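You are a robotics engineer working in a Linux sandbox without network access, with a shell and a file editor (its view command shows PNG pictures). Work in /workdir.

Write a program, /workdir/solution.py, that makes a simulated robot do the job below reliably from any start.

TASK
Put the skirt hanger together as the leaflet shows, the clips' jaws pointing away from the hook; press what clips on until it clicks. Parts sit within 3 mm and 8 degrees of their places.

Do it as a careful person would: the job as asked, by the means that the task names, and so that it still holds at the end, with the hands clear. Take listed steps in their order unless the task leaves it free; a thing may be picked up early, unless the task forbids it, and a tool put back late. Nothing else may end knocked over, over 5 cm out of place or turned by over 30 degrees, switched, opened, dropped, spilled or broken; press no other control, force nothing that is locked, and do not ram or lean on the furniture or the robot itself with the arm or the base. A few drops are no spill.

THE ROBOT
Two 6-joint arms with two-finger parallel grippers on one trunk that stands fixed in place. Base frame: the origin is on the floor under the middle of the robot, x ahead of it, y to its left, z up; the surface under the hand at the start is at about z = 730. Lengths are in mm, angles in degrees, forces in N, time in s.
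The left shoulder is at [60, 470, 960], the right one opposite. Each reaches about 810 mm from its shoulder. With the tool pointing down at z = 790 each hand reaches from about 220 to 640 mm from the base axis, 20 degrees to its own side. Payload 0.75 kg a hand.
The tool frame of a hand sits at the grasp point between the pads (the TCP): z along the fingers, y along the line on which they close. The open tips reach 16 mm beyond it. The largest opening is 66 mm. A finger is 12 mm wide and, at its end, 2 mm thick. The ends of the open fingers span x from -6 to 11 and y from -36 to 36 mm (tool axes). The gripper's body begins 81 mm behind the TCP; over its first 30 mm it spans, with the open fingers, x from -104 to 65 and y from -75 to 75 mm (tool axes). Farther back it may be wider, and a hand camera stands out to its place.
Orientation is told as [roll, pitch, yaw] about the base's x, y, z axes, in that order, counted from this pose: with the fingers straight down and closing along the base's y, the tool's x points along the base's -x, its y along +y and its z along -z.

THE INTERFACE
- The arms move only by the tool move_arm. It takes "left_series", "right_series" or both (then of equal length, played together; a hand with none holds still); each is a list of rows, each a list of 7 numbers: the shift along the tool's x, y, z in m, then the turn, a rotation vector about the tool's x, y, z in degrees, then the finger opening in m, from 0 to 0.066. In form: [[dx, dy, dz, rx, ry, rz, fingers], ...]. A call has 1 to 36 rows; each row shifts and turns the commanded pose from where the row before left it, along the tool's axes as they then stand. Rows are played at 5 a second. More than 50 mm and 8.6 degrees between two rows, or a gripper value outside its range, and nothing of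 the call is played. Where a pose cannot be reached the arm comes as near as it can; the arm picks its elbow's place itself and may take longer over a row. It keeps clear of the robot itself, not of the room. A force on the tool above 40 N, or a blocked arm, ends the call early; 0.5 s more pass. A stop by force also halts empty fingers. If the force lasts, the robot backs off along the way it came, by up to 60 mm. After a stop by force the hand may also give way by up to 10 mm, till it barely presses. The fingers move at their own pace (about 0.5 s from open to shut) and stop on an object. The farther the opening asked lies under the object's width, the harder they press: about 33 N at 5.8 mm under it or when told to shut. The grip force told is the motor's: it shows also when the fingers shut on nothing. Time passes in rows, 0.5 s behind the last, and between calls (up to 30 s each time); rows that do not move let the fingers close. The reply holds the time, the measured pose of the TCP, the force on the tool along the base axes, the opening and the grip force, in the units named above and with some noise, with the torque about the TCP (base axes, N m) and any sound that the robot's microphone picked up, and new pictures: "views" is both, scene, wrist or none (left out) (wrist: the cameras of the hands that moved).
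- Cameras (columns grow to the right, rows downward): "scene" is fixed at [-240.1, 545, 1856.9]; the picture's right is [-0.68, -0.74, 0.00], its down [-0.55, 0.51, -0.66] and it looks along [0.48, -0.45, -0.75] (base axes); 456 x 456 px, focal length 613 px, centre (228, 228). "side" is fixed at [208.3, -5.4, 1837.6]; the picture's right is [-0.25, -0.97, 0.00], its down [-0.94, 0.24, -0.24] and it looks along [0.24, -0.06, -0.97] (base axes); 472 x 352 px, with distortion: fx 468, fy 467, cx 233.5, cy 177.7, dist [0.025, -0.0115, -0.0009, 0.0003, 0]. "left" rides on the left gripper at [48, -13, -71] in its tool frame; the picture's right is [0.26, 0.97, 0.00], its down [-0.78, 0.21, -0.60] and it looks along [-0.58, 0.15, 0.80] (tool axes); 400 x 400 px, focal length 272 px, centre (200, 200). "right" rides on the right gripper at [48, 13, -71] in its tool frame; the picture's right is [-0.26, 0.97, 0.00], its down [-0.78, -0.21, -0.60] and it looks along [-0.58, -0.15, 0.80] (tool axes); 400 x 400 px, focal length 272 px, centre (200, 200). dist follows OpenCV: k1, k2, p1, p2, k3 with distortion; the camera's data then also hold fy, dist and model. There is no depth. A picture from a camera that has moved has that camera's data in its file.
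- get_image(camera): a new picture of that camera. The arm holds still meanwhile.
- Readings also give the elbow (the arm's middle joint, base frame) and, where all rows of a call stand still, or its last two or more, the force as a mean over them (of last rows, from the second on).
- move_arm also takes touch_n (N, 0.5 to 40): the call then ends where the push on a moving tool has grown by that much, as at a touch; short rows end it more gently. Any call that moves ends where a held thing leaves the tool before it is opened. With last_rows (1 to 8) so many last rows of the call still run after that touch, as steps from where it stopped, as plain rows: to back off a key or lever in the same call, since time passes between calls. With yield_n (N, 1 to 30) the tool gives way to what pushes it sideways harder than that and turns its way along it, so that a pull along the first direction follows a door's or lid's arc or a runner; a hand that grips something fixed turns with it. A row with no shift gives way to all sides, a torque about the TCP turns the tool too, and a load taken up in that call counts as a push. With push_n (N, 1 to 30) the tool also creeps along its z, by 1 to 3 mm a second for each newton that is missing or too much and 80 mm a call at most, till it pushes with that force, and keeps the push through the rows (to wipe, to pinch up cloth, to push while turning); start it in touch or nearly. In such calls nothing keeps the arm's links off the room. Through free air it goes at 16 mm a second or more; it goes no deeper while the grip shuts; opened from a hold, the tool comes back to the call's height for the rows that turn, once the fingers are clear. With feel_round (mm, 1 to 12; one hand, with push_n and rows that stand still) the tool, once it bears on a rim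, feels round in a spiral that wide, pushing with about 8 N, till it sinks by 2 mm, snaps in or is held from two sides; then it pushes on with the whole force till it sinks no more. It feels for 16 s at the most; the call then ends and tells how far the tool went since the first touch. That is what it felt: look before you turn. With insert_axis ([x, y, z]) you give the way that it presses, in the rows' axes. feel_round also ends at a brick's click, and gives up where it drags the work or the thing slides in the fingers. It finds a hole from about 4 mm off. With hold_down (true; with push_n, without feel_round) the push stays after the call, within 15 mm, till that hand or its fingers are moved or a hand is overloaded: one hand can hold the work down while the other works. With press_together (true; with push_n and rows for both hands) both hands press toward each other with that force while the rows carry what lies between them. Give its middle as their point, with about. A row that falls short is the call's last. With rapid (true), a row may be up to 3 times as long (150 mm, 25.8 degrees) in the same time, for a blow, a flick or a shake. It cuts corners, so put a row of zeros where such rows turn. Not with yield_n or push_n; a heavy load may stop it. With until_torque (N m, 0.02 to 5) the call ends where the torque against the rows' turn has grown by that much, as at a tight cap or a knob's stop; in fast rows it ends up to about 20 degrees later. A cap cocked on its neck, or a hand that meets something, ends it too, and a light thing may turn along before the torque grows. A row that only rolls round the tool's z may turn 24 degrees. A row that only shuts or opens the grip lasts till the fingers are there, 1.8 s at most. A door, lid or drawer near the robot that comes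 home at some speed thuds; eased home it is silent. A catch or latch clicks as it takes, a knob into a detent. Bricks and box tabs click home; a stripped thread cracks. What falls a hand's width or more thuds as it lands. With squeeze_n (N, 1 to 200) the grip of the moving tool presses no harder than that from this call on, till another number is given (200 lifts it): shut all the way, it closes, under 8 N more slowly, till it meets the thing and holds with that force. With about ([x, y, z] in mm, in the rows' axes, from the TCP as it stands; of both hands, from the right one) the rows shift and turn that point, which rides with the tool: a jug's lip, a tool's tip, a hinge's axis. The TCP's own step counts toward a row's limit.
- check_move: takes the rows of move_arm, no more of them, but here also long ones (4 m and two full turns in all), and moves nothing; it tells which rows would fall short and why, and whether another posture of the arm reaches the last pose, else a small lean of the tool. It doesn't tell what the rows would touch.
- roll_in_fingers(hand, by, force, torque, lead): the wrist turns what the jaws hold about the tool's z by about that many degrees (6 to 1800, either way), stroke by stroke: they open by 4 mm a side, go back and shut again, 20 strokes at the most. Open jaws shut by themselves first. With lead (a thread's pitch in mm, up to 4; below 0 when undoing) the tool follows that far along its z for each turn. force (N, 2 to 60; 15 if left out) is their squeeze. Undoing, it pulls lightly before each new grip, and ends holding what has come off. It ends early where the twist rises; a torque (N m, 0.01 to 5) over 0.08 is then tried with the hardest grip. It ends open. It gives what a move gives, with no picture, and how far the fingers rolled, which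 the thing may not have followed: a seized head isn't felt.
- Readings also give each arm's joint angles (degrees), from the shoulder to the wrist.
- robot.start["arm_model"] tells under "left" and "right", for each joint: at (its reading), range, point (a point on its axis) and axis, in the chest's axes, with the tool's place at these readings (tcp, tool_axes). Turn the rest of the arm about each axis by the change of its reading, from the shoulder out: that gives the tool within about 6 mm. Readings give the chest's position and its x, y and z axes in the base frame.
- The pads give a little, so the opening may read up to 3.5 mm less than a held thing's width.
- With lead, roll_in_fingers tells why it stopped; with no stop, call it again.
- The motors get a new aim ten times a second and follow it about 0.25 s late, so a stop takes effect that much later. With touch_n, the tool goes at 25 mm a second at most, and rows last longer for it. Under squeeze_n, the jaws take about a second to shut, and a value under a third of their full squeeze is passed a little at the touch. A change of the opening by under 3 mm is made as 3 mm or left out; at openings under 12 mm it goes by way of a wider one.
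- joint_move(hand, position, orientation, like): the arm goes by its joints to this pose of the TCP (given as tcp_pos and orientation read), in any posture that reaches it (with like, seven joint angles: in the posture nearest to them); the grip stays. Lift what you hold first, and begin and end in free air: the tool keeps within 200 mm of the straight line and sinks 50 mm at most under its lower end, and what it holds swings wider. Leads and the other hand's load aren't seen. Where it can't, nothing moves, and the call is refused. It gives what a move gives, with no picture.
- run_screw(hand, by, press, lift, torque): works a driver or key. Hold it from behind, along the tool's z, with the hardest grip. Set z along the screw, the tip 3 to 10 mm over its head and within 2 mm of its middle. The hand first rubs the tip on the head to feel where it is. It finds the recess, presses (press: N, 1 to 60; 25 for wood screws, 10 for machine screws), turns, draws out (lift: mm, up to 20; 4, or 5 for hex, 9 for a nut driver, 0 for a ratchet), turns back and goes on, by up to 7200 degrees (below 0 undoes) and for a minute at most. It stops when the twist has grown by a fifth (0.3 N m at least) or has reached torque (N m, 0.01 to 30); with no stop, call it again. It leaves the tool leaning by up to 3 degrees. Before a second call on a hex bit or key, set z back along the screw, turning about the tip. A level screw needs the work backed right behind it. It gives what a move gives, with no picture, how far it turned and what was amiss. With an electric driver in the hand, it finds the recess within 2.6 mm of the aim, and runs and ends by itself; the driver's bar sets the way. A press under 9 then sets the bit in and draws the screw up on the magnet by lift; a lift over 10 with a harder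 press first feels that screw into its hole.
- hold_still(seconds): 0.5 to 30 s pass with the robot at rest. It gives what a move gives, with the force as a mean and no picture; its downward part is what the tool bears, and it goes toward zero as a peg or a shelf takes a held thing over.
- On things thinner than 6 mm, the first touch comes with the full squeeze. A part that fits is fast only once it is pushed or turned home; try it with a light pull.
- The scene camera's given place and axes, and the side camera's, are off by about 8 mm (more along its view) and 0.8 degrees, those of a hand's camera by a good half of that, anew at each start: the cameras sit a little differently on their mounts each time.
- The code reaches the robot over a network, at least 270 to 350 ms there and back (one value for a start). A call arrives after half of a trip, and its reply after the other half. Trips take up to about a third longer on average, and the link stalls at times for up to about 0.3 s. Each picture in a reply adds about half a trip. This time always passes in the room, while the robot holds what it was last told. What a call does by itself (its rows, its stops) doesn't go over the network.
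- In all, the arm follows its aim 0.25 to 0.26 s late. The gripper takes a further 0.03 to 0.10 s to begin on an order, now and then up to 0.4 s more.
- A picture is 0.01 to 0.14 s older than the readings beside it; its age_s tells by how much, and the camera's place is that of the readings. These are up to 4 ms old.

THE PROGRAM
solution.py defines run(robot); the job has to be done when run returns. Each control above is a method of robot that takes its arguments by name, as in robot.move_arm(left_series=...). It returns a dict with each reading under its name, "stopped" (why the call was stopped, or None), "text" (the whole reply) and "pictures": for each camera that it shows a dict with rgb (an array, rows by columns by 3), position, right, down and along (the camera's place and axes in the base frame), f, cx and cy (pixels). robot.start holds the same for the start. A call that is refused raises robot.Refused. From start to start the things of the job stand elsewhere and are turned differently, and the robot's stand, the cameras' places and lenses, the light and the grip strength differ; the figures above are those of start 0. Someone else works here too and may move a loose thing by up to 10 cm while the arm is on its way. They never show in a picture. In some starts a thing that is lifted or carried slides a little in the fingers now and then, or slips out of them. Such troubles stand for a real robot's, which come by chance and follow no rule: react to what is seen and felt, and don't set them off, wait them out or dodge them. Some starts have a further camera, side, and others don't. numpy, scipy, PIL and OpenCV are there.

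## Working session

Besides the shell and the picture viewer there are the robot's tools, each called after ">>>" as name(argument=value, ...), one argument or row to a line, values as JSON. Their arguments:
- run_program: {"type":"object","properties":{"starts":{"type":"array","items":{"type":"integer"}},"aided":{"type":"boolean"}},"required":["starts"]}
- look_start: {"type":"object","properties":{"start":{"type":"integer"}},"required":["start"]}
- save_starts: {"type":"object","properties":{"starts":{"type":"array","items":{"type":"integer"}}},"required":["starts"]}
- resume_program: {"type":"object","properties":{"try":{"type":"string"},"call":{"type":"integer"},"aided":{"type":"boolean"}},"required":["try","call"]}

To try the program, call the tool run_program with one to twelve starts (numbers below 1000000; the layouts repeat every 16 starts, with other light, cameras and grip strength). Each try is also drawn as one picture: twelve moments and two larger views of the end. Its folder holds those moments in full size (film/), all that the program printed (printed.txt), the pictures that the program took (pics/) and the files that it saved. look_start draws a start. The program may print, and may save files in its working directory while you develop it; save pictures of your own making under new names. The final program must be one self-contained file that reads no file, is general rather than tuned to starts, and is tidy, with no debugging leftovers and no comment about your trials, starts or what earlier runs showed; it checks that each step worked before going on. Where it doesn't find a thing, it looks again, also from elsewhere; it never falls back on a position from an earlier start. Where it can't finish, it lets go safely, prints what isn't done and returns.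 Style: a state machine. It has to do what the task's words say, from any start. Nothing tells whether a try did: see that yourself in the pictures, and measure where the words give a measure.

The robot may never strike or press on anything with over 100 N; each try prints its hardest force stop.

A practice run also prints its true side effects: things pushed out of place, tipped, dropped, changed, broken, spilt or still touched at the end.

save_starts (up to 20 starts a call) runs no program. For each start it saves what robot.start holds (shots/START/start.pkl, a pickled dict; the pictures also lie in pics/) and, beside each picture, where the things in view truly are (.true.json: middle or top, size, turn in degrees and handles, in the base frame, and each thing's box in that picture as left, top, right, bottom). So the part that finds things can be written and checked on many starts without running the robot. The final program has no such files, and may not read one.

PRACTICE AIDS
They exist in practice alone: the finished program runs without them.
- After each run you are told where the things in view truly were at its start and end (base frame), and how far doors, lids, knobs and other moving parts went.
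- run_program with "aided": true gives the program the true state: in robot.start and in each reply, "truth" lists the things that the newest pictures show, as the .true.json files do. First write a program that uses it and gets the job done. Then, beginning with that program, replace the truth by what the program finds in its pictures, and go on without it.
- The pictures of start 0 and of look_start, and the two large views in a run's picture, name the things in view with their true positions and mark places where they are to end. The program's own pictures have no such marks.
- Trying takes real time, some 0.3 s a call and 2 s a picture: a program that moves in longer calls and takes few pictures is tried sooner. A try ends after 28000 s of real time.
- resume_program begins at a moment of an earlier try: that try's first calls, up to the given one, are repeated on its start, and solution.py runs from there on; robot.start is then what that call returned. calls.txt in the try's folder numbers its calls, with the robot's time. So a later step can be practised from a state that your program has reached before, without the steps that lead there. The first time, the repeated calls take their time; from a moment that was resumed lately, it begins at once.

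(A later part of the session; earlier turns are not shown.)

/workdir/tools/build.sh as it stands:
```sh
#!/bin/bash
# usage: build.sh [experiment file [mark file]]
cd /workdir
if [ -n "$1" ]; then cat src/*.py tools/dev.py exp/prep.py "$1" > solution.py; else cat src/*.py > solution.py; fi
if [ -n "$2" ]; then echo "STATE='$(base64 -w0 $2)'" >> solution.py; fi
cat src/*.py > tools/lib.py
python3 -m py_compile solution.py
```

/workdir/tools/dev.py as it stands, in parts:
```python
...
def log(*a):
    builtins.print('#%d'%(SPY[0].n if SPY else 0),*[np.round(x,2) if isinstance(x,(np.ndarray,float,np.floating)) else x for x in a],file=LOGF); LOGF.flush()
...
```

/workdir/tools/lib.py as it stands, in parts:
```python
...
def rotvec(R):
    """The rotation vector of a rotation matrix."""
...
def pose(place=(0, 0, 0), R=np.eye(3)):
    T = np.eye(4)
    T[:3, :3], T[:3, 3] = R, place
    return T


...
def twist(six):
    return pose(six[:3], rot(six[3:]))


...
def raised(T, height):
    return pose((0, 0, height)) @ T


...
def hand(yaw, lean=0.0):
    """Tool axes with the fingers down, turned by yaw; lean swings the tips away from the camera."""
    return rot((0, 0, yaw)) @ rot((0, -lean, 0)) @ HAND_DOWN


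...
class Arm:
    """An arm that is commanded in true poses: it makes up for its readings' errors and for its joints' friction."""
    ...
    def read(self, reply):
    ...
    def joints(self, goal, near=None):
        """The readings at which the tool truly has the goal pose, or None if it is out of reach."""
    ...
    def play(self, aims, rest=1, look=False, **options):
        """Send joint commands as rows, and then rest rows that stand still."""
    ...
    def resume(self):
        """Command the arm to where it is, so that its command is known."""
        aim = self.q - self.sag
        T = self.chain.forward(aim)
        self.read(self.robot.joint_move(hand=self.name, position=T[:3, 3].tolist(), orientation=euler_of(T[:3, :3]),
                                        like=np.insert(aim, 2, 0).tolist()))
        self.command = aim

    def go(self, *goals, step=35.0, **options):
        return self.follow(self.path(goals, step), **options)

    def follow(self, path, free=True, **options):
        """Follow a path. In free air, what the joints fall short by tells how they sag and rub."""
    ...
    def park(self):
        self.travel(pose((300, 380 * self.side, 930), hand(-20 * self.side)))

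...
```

```bash
cd /workdir && cat runs/016_start2/out.txt | cut -c1-420
```

```text
#2 see frame right 191.96 0.84 [-0.01 -0.24  0.63  0.05  0.07  0.11]
#2 held 0.98 100.73 [-0.34 -0.37 -0.55  0.07  0.04  0.1 ] 10.9 [-0.1  0.2  2. ]
#3   kin [ 1.39 -0.94 13.74  1.39 -0.23 13.74] obs [-0.59 -1.38 15.17 -0.59 -0.06 15.63] 0.84 0.8 (370.8 -91.7 728.9 y-89.6 t0.2) [([405.0, -82.0, 758.0], -89.0, 0)]
#4 PUSH (0, 0) {'push_n': 4} 5.5 [ 0.7   0.48 -2.52] [-1.  -1.6  6. ] 
#5   kin [ 0.87 -0.2  11.7   0.86  0.49 10.77] obs [-0.34 -0.6  11.85 -0.35  0.02 14.74] 0.83 0.84 (370.9 -90.7 729.6 y-89.6 t0.3) [([406.0, -81.0, 756.0], -89.0, 0)]
#6 lift [-4.08 -3.87 10.07]
#8 held 1.0 103.1 [-0.33 -0.38 -0.55  0.09 -0.14 -0.16] 10.9 [ 0.7 -0.5 -1.4]
#8 see frame right 189.62 0.84 [ 1.6  -1.96  0.51 -0.02  0.09  0.83]
#10 see frame right 189.81 0.86 [-0.12 -0.1  -0.12 -0.06  0.02  0.07]
#10 held 0.99 103.2 [-0.42 -0.36 -0.56  0.11 -0.22 -0.15] 10.9 [0.4 0.5 1.7]
#11   kin [ 3.83  0.79 15.53  3.82 -0.17 15.69] obs [ 2.02  0.23 17.56  2.02 -0.21 17.96] 0.83 0.75 (368.9 -93.3 728.8 y-88.8 t0.3) [([404.0, -85.0, 760.0], -88.0, 0)]
#12      t=271.5 move_arm   {'the right tool went since the first touch': [-0.7, -1.3, -2.5]}
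#12 PUSH (2, 0) {'push_n': 10, 'feel_round': 4} 20.0 [ -1.27  -2.21 -20.18] [-4.5 -7.4  9.5] 
#13   kin [ 6.06  0.16 -4.22  6.05 -1.87 -4.87] obs [ 7.05 -0.11 -2.67  7.05 -0.43 -1.7 ] 0.7 0.72 (368.3 -95.4 729.0 y-88.6 t0.3) [([403.0, -88.0, 743.0], -88.0, 0)]
#14 lift [-7.28 -1.06  9.  ]
#16 held 0.98 103.94 [ 0.24 -0.51  1.25 -0.08 -0.24 -0.09] 10.9 [-0.6 -0.8 -1.2]
#16 see frame right 194.92 0.81 [ 3.92 -8.22  0.06 -0.    0.08  0.19]
#18 see frame right 186.66 0.84 [-0.18 -0.22  0.27 -0.04  0.06 -0.08]
#18 held 1.0 102.8 [ 0.05 -0.46  1.52 -0.12 -0.16 -0.1 ] 10.9 [-6.  -4.8  2.4]
#20 see frame right 191.63 0.83 [-0.02  0.07  0.   -0.05 -0.01 -0.03]
#20 held 0.99 102.83 [-0.11 -0.43  1.65 -0.13 -0.13 -0.09] 10.9 [-2.  -3.2  1.8]
#22 see frame right 188.22 0.85 [-0.18  0.09  0.12 -0.02  0.03 -0.02]
#22 held 0.99 102.89 [-0.28 -0.4   1.79 -0.14 -0.11 -0.1 ] 10.9 [0.  1.8 1.7]
#23   kin [ 0.66  3.47 16.91  0.65  5.18 15.44] obs [-1.78  1.96 21.54 -1.82  4.31 17.89] 0.77 0.7 (361.1 -98.6 727.7 y-88.8 t0.4) [([400.0, -86.0, 761.0], -87.0, 1)]
#24      t=303.4 move_arm STOP stopped in row 15 (right hand): it sank and bears again, or is held from two sides; the commanded pose is now the measured one {'the right tool went since the first touch': [-1.2, -11.2, -7.9]}
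#24 PUSH (0, 2.2) {'push_n': 10, 'feel_round': 4} 17.0 [ -1.35 -11.1  -13.47] [-0.9  0.1  2.3] 
stopped in row 15 (right hand): it sank and bears again, or is held from two sides; the commanded pose is now the measured one
#25   kin [11.76  1.56  4.53 11.73  4.09  1.11] obs [10.14 -0.26  1.72 10.11  3.74  2.5 ] 0.57 0.69 (361.8 -105.7 728.3 y-89.1 t0.3) [([399.0, -97.0, 750.0], -87.0, 3)]
#26 lift [-3.56 -2.95 18.34]
#28 held 0.87 119.43 [-0.24 -0.8   2.02 -0.14 -0.38 -1.17] 10.9 [ 1.7  1.9 -1.1]
#28 see frame right 185.38 0.81 [10.04 -0.59  0.5  -0.    0.   -0.01]
#30 see frame right 188.77 0.82 [ 0.28  0.31 -0.48 -0.02  0.01  0.05]
#30 held 0.87 119.39 [-0.09 -0.76  2.14 -0.16 -0.51 -1.11] 10.9 [ 1.3 -0.2  1.9]
#32 see frame right 188.84 0.83 [ 0.22 -0.28 -0.3  -0.04 -0.02  0.04]
#32 held 0.96 116.91 [ 1.42 -0.61  2.92 -0.17 -1.19 -0.5 ] 10.9 [-2.8 -3.   1.7]
#34 see frame right 190.16 0.85 [ 0.3   0.05  0.33 -0.01  0.01  0.02]
#34 held 0.95 117.21 [ 1.42 -0.6   2.9  -0.15 -1.37 -0.44] 10.9 [-3.8 -6.4  2.3]
#35   kin [-1.03 -0.5  17.67 -1.03 -0.55 16.92] obs [-0.36 -2.17 19.42 -0.38 -0.07 17.11] 0.65 0.72 (360.3 -108.3 728.1 y-88.7 t0.3) [([395.0, -93.0, 763.0], -87.0, 1)]
#36      t=337.2 move_arm STOP stopped in row 15 (right hand): it sank and bears again, or is held from two sides; the commanded pose is now the measured one {'the right tool went since the first touch': [-2.5, -10.6, -8.2]}
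#36 PUSH (-2, -1.5) {'push_n': 10, 'feel_round': 4} 18.7 [ -1.11  -8.29 -15.58] [-1.9 -0.7  1.9] 
stopped in row 15 (right hand): it sank and bears again, or is held from two sides; the commanded pose is now the measured one
#37   kin [ 7.16 -4.79  5.62  6.98  1.45 -1.94] obs [ 6.98 -0.51  4.9   6.87  4.89 -0.56] 0.31 0.68 (366.6 -106.2 728.8 y-88.7 t0.2) [([394.0, -101.0, 750.0], -86.0, 5)]
#38 lift [-1.71 -1.9  20.28]
#40 held 0.88 126.56 [ 1.93 -1.23  3.58 -0.14 -2.36 -1.15] 10.9 [-0.5 -0.4 -0.6]
#40 see frame right 193.02 0.83 [-0.86  6.53  0.23  0.04  0.01 -0.04]
#42 see frame right 185.43 0.85 [-0.2   0.25 -0.32 -0.04  0.03 -0.03]
#42 held 0.86 125.66 [ 2.01 -1.23  3.61 -0.15 -2.61 -1.11] 10.9 [-3.6 -3.5  1.5]
#44 see frame right 179.38 0.84 [ 0.08 -0.03 -0.07 -0.03 -0.02  0.1 ]
#44 held 0.93 124.01 [ 2.8  -0.98  4.51 -0.24 -2.97 -0.8 ] 10.9 [-5.4 -5.9  1.9]
#46 see frame right 189.62 0.83 [-0.03 -0.09 -0.03  0.    0.02  0.01]
#46 held 0.93 125.54 [ 2.82 -0.98  4.5  -0.22 -3.18 -0.74] 10.9 [1.1 1.5 1.4]
#47   kin [ 2.69 -2.49 16.07  2.69 -2.27 16.65] obs [ 1.26 -3.89 14.85  1.12 -1.08 23.12] 0.74 0.73 (366.7 -106.3 728.7 y-88.6 t0.3) [([400.0, -95.0, 763.0], -87.0, 3)]
#48      t=370.3 move_arm STOP stopped in row 15 (right hand): it sank and bears again, or is held from two sides; the commanded pose is now the measured one {'the right tool went since the first touch': [-10.8, -4.5, -12.7]}
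#48 PUSH (1.5, -2) {'push_n': 5, 'feel_round': 4} 18.6 [-11.12  -4.57 -19.54] [-1.1 -0.6  2.9] 
stopped in row 15 (right hand): it sank and bears again, or is held from two sides; the commanded pose is now the measured one
#49   kin [  7.21 -14.19  -3.72   7.2  -13.01  -2.62] obs [  6.67 -21.27  -5.46   6.64 -20.53  -1.22] 0.66 0.74 (373.1 -110.7 729.2 y-87.5 t0.2) [([389.0, -99.0, 744.0], -87.0, 2)]
#50 lift [-2.22 -1.78 20.18]
#52 held 0.96 123.47 [ 2.67 -0.98  5.24 -0.3  -3.23 -0.28] 10.9 [ 4.7  4.4 -1.6]
#52 see frame right 134.93 0.68 [ 4.38  6.46  0.37 -0.03 -0.04  1.37]
#54 see frame right 186.54 0.83 [ 0.52  0.16 -0.19  0.03  0.1  -0.19]
#54 held 0.96 125.89 [ 2.2  -0.94  5.37 -0.32 -3.31 -0.27] 10.9 [ 0.  -0.3  1.4]
#56 see frame right 177.07 0.84 [-0.12  0.05 -0.04 -0.06 -0.05 -0.03]
#56 held 0.95 123.51 [ 1.8  -0.9   5.51 -0.35 -3.45 -0.24] 10.9 [1.6 0.9 1.7]
#58 see frame right 180.43 0.83 [ 0.07 -0.23  0.23  0.02  0.03  0.03]
#58 held 0.97 123.45 [ 1.59 -0.88  5.58 -0.36 -3.44 -0.26] 10.9 [-1.9 -2.5  1.4]
#59   kin [-0.07  0.01 16.44 -0.08  1.05 14.87] obs [-1.03 -0.68 17.78 -1.04  1.85 17.67] 0.73 0.77 (373.3 -111.0 729.0 y-87.5 t0.2) [([409.0, -97.0, 762.0], -86.0, 3)]
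#60 PUSH (0, 0) {'push_n': 4} 5.4 [ 1.1   0.26 -5.99] [-6.3 -5.7  6.5] 
#61   kin [-0.23  1.42 10.43 -0.24  1.94  8.9 ] obs [-2.19 -0.22 11.69 -2.2   1.35 13.97] 0.78 0.82 (374.4 -109.4 729.2 y-87.5 t0.2) [([410.0, -96.0, 756.0], -86.0, 3)]
#62 lift [-2.77 -3.69 14.17]
#64 held 0.97 123.3 [ 1.66 -0.82  5.7  -0.35 -3.7  -0.39] 10.9 [ 1.6  1.4 -1.8]
#64 see frame right 190.74 0.84 [-1.11  1.29  0.14 -0.01  0.01 -0.1 ]
```

```bash
cd /workdir && cat exp/e3.py exp/e4.py; head -c 2500 runs/008_start3/out.txt
```

```text
def run(robot):
    dev_run(robot,body)
def body(robot):
    B=Bench(robot); L,R=B.arms
    L.resume();R.resume(); L.park()
    B.lay_frame(B.search_frame(R,0))
    log(B.calibrate(R,8),R.error,P(B.frame),robot.n)
    views=[]
    for x,y,yaw in ((300,-420,0),(430,-400,20),(430,-520,0),(380,-330,-90)):
        R.travel(R.over(np.array([x,y,735.]),yaw,190),look=True); views.append(R.view())
    pass
    R.park()
    B.search_frame(L,0)
    log(B.calibrate(L,8),L.error,P(B.frame),robot.n)
    views=[]
    for x,y,yaw in ((300,220,0),(450,220,0),(400,300,-90),(400,150,90)):
        L.travel(L.over(np.array([x,y,735.]),yaw,190),look=True); views.append(L.view())
    pass
    L.park()
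    for s in B.sightings:
        F=s.arm.camera_pose(s.q)@s.frame; pv=pose(act(s.arm.true_pose(s.q),(0,0,100)))
        log(s.arm.name,s.q,untwist(inv(pv)@F@inv(B.frame)@pv))
    log(truth(robot,'frame'))
def run(robot):
    dev_run(robot,body)
def body(robot):
    B=Bench(robot); L,R=B.arms
    L.resume();R.resume(); L.park()
    B.lay_frame(B.search_frame(R,0))
    log(B.calibrate(R,7),R.error,P(B.frame),robot.n)
    pr=B.survey(R)
    R.park()
    B.search_frame(L,0)
    log(B.calibrate(L,7),L.error,P(B.frame),robot.n)
    pl=B.survey(L)
    e=[]
    for p in (pr,pl):
        g=p.layer(GREEN,TABLE+6)>0.5
        ys=p.Y[:,0][g.sum(1)>50]; xs=p.X[0][g.sum(0)>50]; e.append((ys.min(),ys.max(),xs.min(),xs.max()))
    log(e)
    lane=(e[0][1]+e[1][0])/2
    goal=flat(360,min(-95,e[1][0]-170),TABLE,-90)
    for k in range(5):
        log('frame',P(B.frame),truth(robot,'frame'))
        if apart(B.frame,goal)<8 and abs(wrap(yaw_of(B.frame)+90))<4: break
        log(B.drag_frame(B.frame_way(goal,lane)))
    L.park();R.park()
right A [[-3.3, -2.7, -3.6], [-0.9, -0.5, -0.8], [-0.1, 0.9, 0.3], [0.4, -0.5, 0.0], [0.1, -3.1, -1.1]] [ 0.08 -0.07  0.16] [-0.69  0.12 -0.44]
right B [[-2.2, -3.1, -6.9], [-0.9, -1.2, -2.6], [-0.2, -0.6, -0.2], [0.3, 0.7, 2.3], [1.9, 2.9, 2.3]] [-0.01 -0.05  0.26] [ 0.66 -0.63  0.07]
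right A [[-1.4, -4.0, -4.7], [-0.1, -0.8, -1.3], [-0.2, -1.2, -2.5], [-1.2, -0.8, -3.2], [-1.7, 1.6, 0.9]] [-0.44 -0.03  0.38] [0.16 0.01 0.08]
right B [[-5.1, -3.6, -8.5], [-0.4, -1.2, -4.8], [1.5, 0.6, -0.1], [1.1, -1.3, 1.6], [1.1, -0.2, 3.4]] [-0.14 -0.01 -0.12] [ 0.28 -0.28 -0.12]
right A [[-1.6, -1.8, -3.5], [-2.1, -1.5, -3.5], [-0.2, 0.4, -0.8], [-0.9, -1.4, -1.1], [0.9, -0.6, 3.1]] [-0.18  0.19  0.03] [ 0.   -0.28 -0.07]
right B [[-3.4, -3.6, -7.4], [-0.6, -1.0, -4.0], [0.6, -1.4, -0.2], [-0.3, 0.2, 1.2], [2.7, 3.4, 5.4]] [ 0.04  0.17 -0.05] [ 1.   -0.63  0.02]
right A [[0.1, -0.9, -0.7], [-0.2, -0.0, 0.1], [-0.9, -0.4, -0.3], [-0.1, -0.9, -0.7], [-1.5, -0.3, -0.8]] [-0.19  0.11  0.14] [-0.29  0.28  0.19]
right B [[-4.3, -3.1, -7.6], [-1.1, -0.4, -1.8], [0.6, -0.2, -0.8], [0.4, -0.9, 0.5], [3.9, 1.5, 4.6]] [-0.11  0.16  0.14] [ 0.51 -0.71 -0.34]
right A [[-0.2, -0.9, -1.2], [-0.2, 0.7, -0.7], [1.0, -1.0, 0.2], [-0.9, 0.6, -0.9], [0.5, -0.5, 1.7]] [ 0.24  0.07 -0.13] [ 0.24  0.07 -0.33]
right B [[-2.0, -6.4, -8.1], [1.1, 0.7, -1.8], [0.9, -0.2, 1.2], [-0.3, -0.1, 1.3], [0.4, 2.7, 2.1]] [-0.12  0.09 -0.05] [ 0.56 -0.16  0.07]
right A [[0.6, 0.0, -0.7], [0.1, -0.9, -0.6], [0.1, 0.4, 0.5], [-0.5, 0.3, -1.0], [-0.2, 0.4, -0.0]] [-0.2   0.21  0.11] [ 0.16 -0.19  0.09]
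right B [[-3.5, -2.9, -8.4], [-0.1, -0.5, -0.7], [0.6, 0.9, 2.7], [0.4, -0.4, 0.2], [0.7, -0.3, -0.4]] [-0.06  0.03 -0.3 ] [-0.06  0.03 -0.1 ]
right A [[2.1, -0.8, -1.4], [-0.4, -0.2, 0.2], [0.2, 0.2, -0.5], [-0.4, -0.4, -0.5], [-1.8, 1.1, -0.1]] [-0.19 -0.3  -0.01] [0.21 0.2  0.22]
right B [[-2.7, -3.9, -8.6], [-0.1, -1.1, -4.0], [2.4, 1.5, 1.5], [-0.4, -1.7, -0.6], [1.1, -0.7, 3.9]] [-0.19  0.1  -0.09] [-0.09 -0.2   0.09]
right A [[1.0, 0.2, -0.2], [-0.7, 0.8, 0.2], [0.2, -0.4, 0.1], [-0.6, -0.0, -0.0], [1.0, -0.5, 0.5]] [-0.23  0.13 -0.29] [ 0.08  0.1  -0.29]
right B [[-1.1, -5.5, -9.2], [-1.3, -1.4, -3.4], [-1.6, 1.1, 0.2], [0.5, 1.9, 1.1], [0.5, 1.2, 3.6]] [ 0.46 -0.23 -0.18] [ 0.4  -0.44  0.02]
right A [[0.4, 0.5, 0.5], [0.1, -0.3, -0.3], [-1.6, -2.1, -1.8], [0.9, 1.7, 1.2], [0.5, 0.2, 1.6]] [ 0.34 -0.32  0.24] [ 0.33 -0.23  0.14]
right B [[-2.0, -4.4, -8.1], [1.1, -0.8, -1.7], [0.2, -0.0, -0.3], [0.3, 
```

```bash
cd /workdir && cat > exp/e11.py <<'E'
def body(robot):
    R=Arm(robot,'right'); R.resume()
    R.go(pose((380,-90,820),hand(-90)))
    def mv(rows,**kw):
        R.read(robot.move_arm(right_series=[list(map(float,r))+[0.066] for r in rows],**kw)); return R.measured
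    Z=[0]*6
    def z(d): return [0,0,d/1000,0,0,0]
    def series(tag,calls,n=14,**kw):
        out=[];qs=[]
        for k in range(n):
            for rows in calls: T=mv(rows,**kw)
            out.append(T); qs.append(R.q)
        E=np.array([np.r_[(T-out[0])[:3,3],rotvec(T[:3,:3]@out[0][:3,:3].T)] for T in out])
        DATA.append((tag,E,np.array(qs)))
        log(tag,'sd',E.std(0),'step sd',np.diff(E,axis=0).std(0),'q sd',np.std(qs,0)); log(E[:8].T)
    series('zero',[[Z]],8)
    series('tiny',[[z(0.001)]])
    series('tiny+rest',[[z(0.001),Z]])
    series('0.2mm',[[z(0.2),z(-0.2),Z]])
    series('1mm',[[z(1),z(-1),Z]])
    series('updown',[[z(-10),Z,z(10),Z]])
    series('updown slow',[[z(-12),Z]+[z(2)]*6+[Z]])
    series('updown 2calls',[[z(-12),Z],[z(2)]*6+[Z]])
    series('touch',[[z(-12),Z]+[z(2)]*6+[Z]],touch_n=30)
    series('yield',[[z(-12),Z]+[z(2)]*6+[Z]],yield_n=30)
    series('rest4',[[z(-12),Z]+[z(2)]*6+[Z]*5])
E
tools/build.sh exp/e11.py
```

```text
(no output)
```

>>> run_program(
  starts=[2],
)

```text
start 2: the program ran to its end; ended at 327 s after 164 calls; force stops 0; side effects: none; picture: runs/017_start2/film.png
truly, at the start (base frame, mm): hanger frame middle [418.0, -64.0, 741.0], turned -132.0 degrees; clip bar middle [450.0, 180.0, 748.0], turned 0.0 degrees; clip bar middle [450.0, 223.0, 748.0], turned 0.0 degrees; clip bar middle [450.0, 266.0, 748.0], turned 0.0 degrees; side strip middle [450.0, 310.0, 747.0], turned -90.0 degrees; side strip middle [450.0, 356.0, 747.0], turned -90.0 degrees; skirt clip middle [335.0, -321.0, 745.0], turned -86.0 degrees; skirt clip middle [335.0, -394.0, 745.0], turned -95.0 degrees; skirt clip middle [335.0, -470.0, 745.0], turned -88.0 degrees; skirt clip middle [413.0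, -321.0, 745.0], turned -86.0 degrees; skirt clip middle [408.0, -394.0, 745.0], turned -27.0 degrees; skirt clip middle [413.0, -470.0, 745.0], turned -88.0 degrees; hanger hook middle [534.0, -340.0, 746.0], turned -90.0 degrees; head plate middle [472.0, -455.0, 739.0], turned -90.0 degrees; size marker middle [523.0, -455.0, 743.0], turned -90.0 degrees; corner cap middle [563.0, -462.0, 742.0], turned -109.0 degrees
truly, at the end (base frame, mm): hanger frame middle [418.0, -64.0, 741.0], turned -132.0 degrees; clip bar middle [450.0, 180.0, 748.0], turned 0.0 degrees; clip bar middle [450.0, 223.0, 748.0], turned 0.0 degrees; clip bar middle [450.0, 266.0, 748.0], turned 0.0 degrees; side strip middle [450.0, 310.0, 747.0], turned -90.0 degrees; side strip middle [450.0, 356.0, 747.0], turned -90.0 degrees; skirt clip middle [335.0, -321.0, 745.0], turned -86.0 degrees; skirt clip middle [335.0, -394.0, 745.0], turned -95.0 degrees; skirt clip middle [335.0, -470.0, 745.0], turned -88.0 degrees; skirt clip middle [413.0, -321.0, 745.0], turned -86.0 degrees; skirt clip middle [408.0, -394.0, 745.0], turned -27.0 degrees; skirt clip middle [413.0, -470.0, 745.0], turned -88.0 degrees; hanger hook middle [534.0, -340.0, 746.0], turned -90.0 degrees; head plate middle [472.0, -455.0, 739.0], turned -90.0 degrees; size marker middle [523.0, -455.0, 743.0], turned -90.0 degrees; corner cap middle [563.0, -462.0, 742.0], turned -109.0 degrees
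```

```bash
cd /workdir && cat runs/017_start2/out.txt | cut -c1-220
```

```text
#10 zero sd [0.04 0.32 0.11 0.04 0.03 0.05] step sd [0.05 0.05 0.05 0.03 0.04 0.03] q sd [0.03 0.01 0.05 0.04 0.03 0.05]
#10 [[ 0.   0.   0.1  0.1  0.   0.   0.   0. ]
 [ 0.   0.2  0.4  0.5  0.6  0.7  0.9  1. ]
 [ 0.   0.1  0.1  0.2  0.3  0.3  0.3  0.3]
 [ 0.   0.   0.   0.   0.   0.   0.1  0.1]
 [ 0.  -0.1 -0.1 -0.1 -0.1 -0.1 -0.1 -0.1]
 [ 0.   0.   0.   0.   0.   0.1  0.1  0.1]]
#24 tiny sd [0.07 0.31 0.11 0.   0.   0.  ] step sd [0.07 0.05 0.04 0.   0.   0.  ] q sd [0.03 0.05 0.07 0.   0.02 0.03]
#24 [[ 0.   0.1  0.1  0.1  0.1  0.2  0.2  0. ]
 [ 0.   0.   0.1  0.2  0.3  0.4  0.5  0.6]
 [ 0.   0.   0.   0.   0.   0.   0.  -0.1]
 [ 0.   0.   0.   0.   0.   0.   0.   0. ]
 [ 0.   0.   0.   0.   0.   0.   0.   0. ]
 [ 0.   0.   0.   0.   0.   0.   0.   0. ]]
#38 tiny+rest sd [0.07 0.11 0.22 0.   0.   0.  ] step sd [0.07 0.05 0.05 0.   0.   0.  ] q sd [0.01 0.04 0.03 0.   0.02 0.01]
#38 [[ 0.   0.   0.  -0.1 -0.1 -0.1  0.1  0.1]
 [ 0.   0.1  0.1  0.2  0.2  0.2  0.2  0.3]
 [ 0.   0.  -0.1 -0.1 -0.2 -0.2 -0.3 -0.3]
 [ 0.   0.   0.   0.   0.   0.   0.   0. ]
 [ 0.   0.   0.   0.   0.   0.   0.   0. ]
 [ 0.   0.   0.   0.   0.   0.   0.   0. ]]
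#52 0.2mm sd [0.14 0.44 0.09 0.05 0.04 0.  ] step sd [0.15 0.16 0.08 0.06 0.06 0.  ] q sd [0.04 0.06 0.11 0.03 0.09 0.04]
#52 [[ 0.   0.  -0.1 -0.1 -0.1 -0.1 -0.1 -0.1]
 [ 0.   0.1  0.   0.2  0.6  0.7  0.8  0.9]
 [ 0.   0.   0.   0.1  0.3  0.2  0.1  0.1]
 [ 0.   0.  -0.1 -0.1  0.   0.   0.   0. ]
 [ 0.   0.   0.1 -0.   0.   0.   0.   0. ]
 [ 0.   0.  -0.   0.   0.   0.   0.   0. ]]
#66 1mm sd [0.2  0.29 0.28 0.05 0.05 0.  ] step sd [0.1  0.15 0.06 0.03 0.03 0.  ] q sd [0.01 0.02 0.05 0.01 0.03 0.01]
#66 [[ 0.   0.   0.1  0.1  0.  -0.3 -0.3 -0.4]
 [ 0.   0.   0.2  0.2 -0.1 -0.5 -0.5 -0.5]
 [ 0.  -0.1 -0.2 -0.3 -0.5 -0.5 -0.5 -0.6]
 [ 0.   0.   0.   0.   0.  -0.1 -0.1 -0.1]
 [ 0.   0.   0.   0.   0.   0.1  0.1  0.1]
 [ 0.   0.   0.   0.   0.  -0.  -0.  -0. ]]
#80 updown sd [0.44 0.57 0.34 0.13 0.11 0.  ] step sd [0.73 0.92 0.1  0.22 0.19 0.  ] q sd [0.02 0.03 0.08 0.02 0.14 0.03]
#80 [[ 0.   0.2  0.   0.4  0.2  0.7 -0.4  1.2]
 [ 0.   0.4  0.1  0.6  0.4  1.1 -0.2  1.8]
 [ 0.   0.1  0.2  0.5  0.6  0.6  0.6  0.8]
 [ 0.   0.1  0.   0.1  0.   0.2 -0.1  0.4]
 [ 0.  -0.1  0.  -0.1  0.  -0.2  0.1 -0.3]
 [ 0.   0.   0.   0.   0.   0.  -0.   0. ]]
#94 updown slow sd [0.4  0.46 0.64 0.1  0.1  0.  ] step sd [0.47 0.59 0.39 0.14 0.14 0.  ] q sd [0.02 0.05 0.1  0.04 0.11 0.03]
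#94 [[ 0.   0.2  0.  -0.3  0.2 -0.1  0.3 -0.2]
 [ 0.   0.3  0.  -0.3  0.7  0.3  0.8  0.2]
 [ 0.   0.1  0.2  0.5  0.7  0.8  0.8  0.8]
 [ 0.   0.1  0.  -0.1  0.2  0.1  0.2  0.1]
 [ 0.  -0.1  0.   0.1 -0.1 -0.1 -0.2  0. ]
 [ 0.   0.   0.  -0.   0.   0.   0.  -0. ]]
#122 updown 2calls sd [0.33 0.51 0.32 0.12 0.08 0.  ] step sd [0.48 0.72 0.44 0.18 0.12 0.  ] q sd [0.01 0.04 0.1  0.03 0.15 0.02]
#122 [[ 0.  -0.2  0.5  0.  -0.2  0.2  0.7  0. ]
 [ 0.  -0.5  0.4 -0.4 -0.8 -0.3  0.7 -0.2]
 [ 0.   0.4  0.4  0.4 -0.3  0.1  0.3 -0.1]
 [ 0.  -0.2  0.1 -0.2 -0.2 -0.2  0.1  0. ]
 [ 0.   0.1 -0.1  0.1  0.1  0.1 -0.1  0. ]
 [ 0.  -0.   0.  -0.  -0.  -0.   0.   0. ]]
#136 touch sd [0.25 0.38 0.13 0.08 0.07 0.  ] step sd [0.31 0.44 0.16 0.1  0.11 0.  ] q sd [0.02 0.03 0.06 0.04 0.1  0.03]
#136 [[ 0.  -0.3 -0.4 -0.2 -0.5 -0.4 -0.1 -0.4]
 [ 0.  -0.5 -1.1 -0.8 -1.  -1.  -0.6 -0.9]
 [ 0.  -0.3 -0.5 -0.1  0.   0.   0.  -0.2]
 [ 0.  -0.1 -0.2 -0.2 -0.3 -0.2 -0.1 -0.2]
 [ 0.   0.1  0.2  0.1  0.2  0.2  0.1  0.1]
 [ 0.  -0.  -0.  -0.  -0.  -0.  -0.  -0. ]]
#150 yield sd [0.12 0.15 0.04 0.   0.05 0.  ] step sd [0.13 0.17 0.03 0.   0.08 0.  ] q sd [0.02 0.01 0.02 0.04 0.03 0.04]
#150 [[ 0.   0.1 -0.1 -0.1 -0.1 -0.1  0.  -0.2]
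 [ 0.   0.2  0.   0.1  0.2  0.2  0.4  0.2]
 [ 0.   0.   0.   0.   0.   0.   0.   0. ]
 [ 0.   0.   0.   0.   0.   0.   0.   0. ]
 [ 0.  -0.1  0.   0.   0.   0.  -0.1  0. ]
 [ 0.   0.   0.   0.   0.   0.   0.   0. ]]
#164 rest4 sd [0.21 0.28 0.37 0.09 0.07 0.  ] step sd [0.31 0.41 0.34 0.12 0.09 0.  ] q sd [0.01 0.04 0.04 0.03 0.13 0.03]
#164 [[ 0.   0.1  0.3  0.   0.4  0.1 -0.1 -0.1]
 [ 0.   0.1  0.4  0.   0.4  0.1  0.   0. ]
 [ 0.   0.   0.   0.   0.3  0.1  1.1  1.1]
 [ 0.   0.   0.1  0.   0.1  0.1  0.   0. ]
 [ 0.   0.  -0.1  0.  -0.1  0.   0.   0. ]
 [ 0.   0.   0.   0.   0.   0.   0.   0. ]]
```

```bash
cd /workdir && cat > exp/e12.py <<'E'
def glide(A,aim,pace,**kw):
    n=int(np.abs(aim-A.command).max()/pace)+1
    f=np.arange(1,n+1)/n
    f=np.r_[f[:-1],1-(1-f[-2] if n>1 else 1)*np.array([.5,.2,0])]
    return A.play([A.command+k*(aim-A.command) for k in f],**kw)
def approach(A,goal,pace,**kw):
    end=A.joints(goal); fall=end-A.joints(raised(goal,10),end); sense=np.where(fall<0,-1,1)
    A.follow([end-0.5*fall-0.9*sense])
    eA=(A.q-end)*sense
    glide(A,end-0.2*fall-0.3*sense-A.sag+sense*A.slack,pace,**kw)
    eB=(A.q-end+0.2*fall)*sense; lagB=A.command-A.q
    glide(A,end+lagB,pace/2,**kw)
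    eC=(A.q-end)*sense; mC=(A.tool-goal)[:3,3]; lagC=A.command-A.q
    g2=raised(goal,-3); e2=A.joints(g2)
    glide(A,e2+lagC,pace/2,**kw)
    eD=(A.q-e2)*sense; mD=(A.tool-g2)[:3,3]
    log('sense',sense,'A',eA,'B',eB,'C',eC,'D',eD,'mC',mC,'mD',mD,'lag',lagC)
    return np.r_[mC,mD]
def body(robot):
    R=Arm(robot,'right'); R.resume(); Arm(robot,'left').park()
    rnd=np.random.default_rng(0)
    for pace,kw in ((0.4,{}),(0.2,{}),(0.4,dict(yield_n=30)),(0.1,{})):
        out=[]
        for base in (pose((400,-90,790),hand(-90)),pose((300,-170,790),hand(0)),pose((400,-20,790),hand(0,10)),pose((400,-400,790),hand(90))):
            R.go(raised(base,30))
            for k in range(3):
                out.append(approach(R,twist(np.r_[rnd.normal(size=3)*2,0,0,0])@base,pace,**kw))
        log('RMS',pace,kw,np.sqrt(np.mean(np.square(out),0)),np.mean(out,0),R.reply['time'])
E
tools/build.sh exp/e12.py
```

```text
(no output)
```

>>> run_program(
  starts=[2],
)

```text
start 2: the program ran to its end; ended at 654 s after 218 calls; force stops 0; side effects: none; picture: runs/018_start2/film.png
truly, at the start (base frame, mm): hanger frame middle [418.0, -64.0, 741.0], turned -132.0 degrees; clip bar middle [450.0, 180.0, 748.0], turned 0.0 degrees; clip bar middle [450.0, 223.0, 748.0], turned 0.0 degrees; clip bar middle [450.0, 266.0, 748.0], turned 0.0 degrees; side strip middle [450.0, 310.0, 747.0], turned -90.0 degrees; side strip middle [450.0, 356.0, 747.0], turned -90.0 degrees; skirt clip middle [335.0, -321.0, 745.0], turned -86.0 degrees; skirt clip middle [335.0, -394.0, 745.0], turned -95.0 degrees; skirt clip middle [335.0, -470.0, 745.0], turned -88.0 degrees; skirt clip middle [413.0, -321.0, 745.0], turned -86.0 degrees; skirt clip middle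 [408.0, -394.0, 745.0], turned -27.0 degrees; skirt clip middle [413.0, -470.0, 745.0], turned -88.0 degrees; hanger hook middle [534.0, -340.0, 746.0], turned -90.0 degrees; head plate middle [472.0, -455.0, 739.0], turned -90.0 degrees; size marker middle [523.0, -455.0, 743.0], turned -90.0 degrees; corner cap middle [563.0, -462.0, 742.0], turned -109.0 degrees
truly, at the end (base frame, mm): hanger frame middle [418.0, -64.0, 741.0], turned -132.0 degrees; clip bar middle [450.0, 180.0, 748.0], turned 0.0 degrees; clip bar middle [450.0, 223.0, 748.0], turned 0.0 degrees; clip bar middle [450.0, 266.0, 748.0], turned 0.0 degrees; side strip middle [450.0, 310.0, 747.0], turned -90.0 degrees; side strip middle [450.0, 356.0, 747.0], turned -90.0 degrees; skirt clip middle [335.0, -321.0, 745.0], turned -86.0 degrees; skirt clip middle [335.0, -394.0, 745.0], turned -95.0 degrees; skirt clip middle [335.0, -470.0, 745.0], turned -88.0 degrees; skirt clip middle [413.0, -321.0, 745.0], turned -86.0 degrees; skirt clip middle [408.0, -394.0, 745.0], turned -27.0 degrees; skirt clip middle [413.0, -470.0, 745.0], turned -88.0 degrees; hanger hook middle [534.0, -340.0, 746.0], turned -90.0 degrees; head plate middle [472.0, -455.0, 739.0], turned -90.0 degrees; size marker middle [523.0, -455.0, 743.0], turned -90.0 degrees; corner cap middle [563.0, -462.0, 742.0], turned -109.0 degrees
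```

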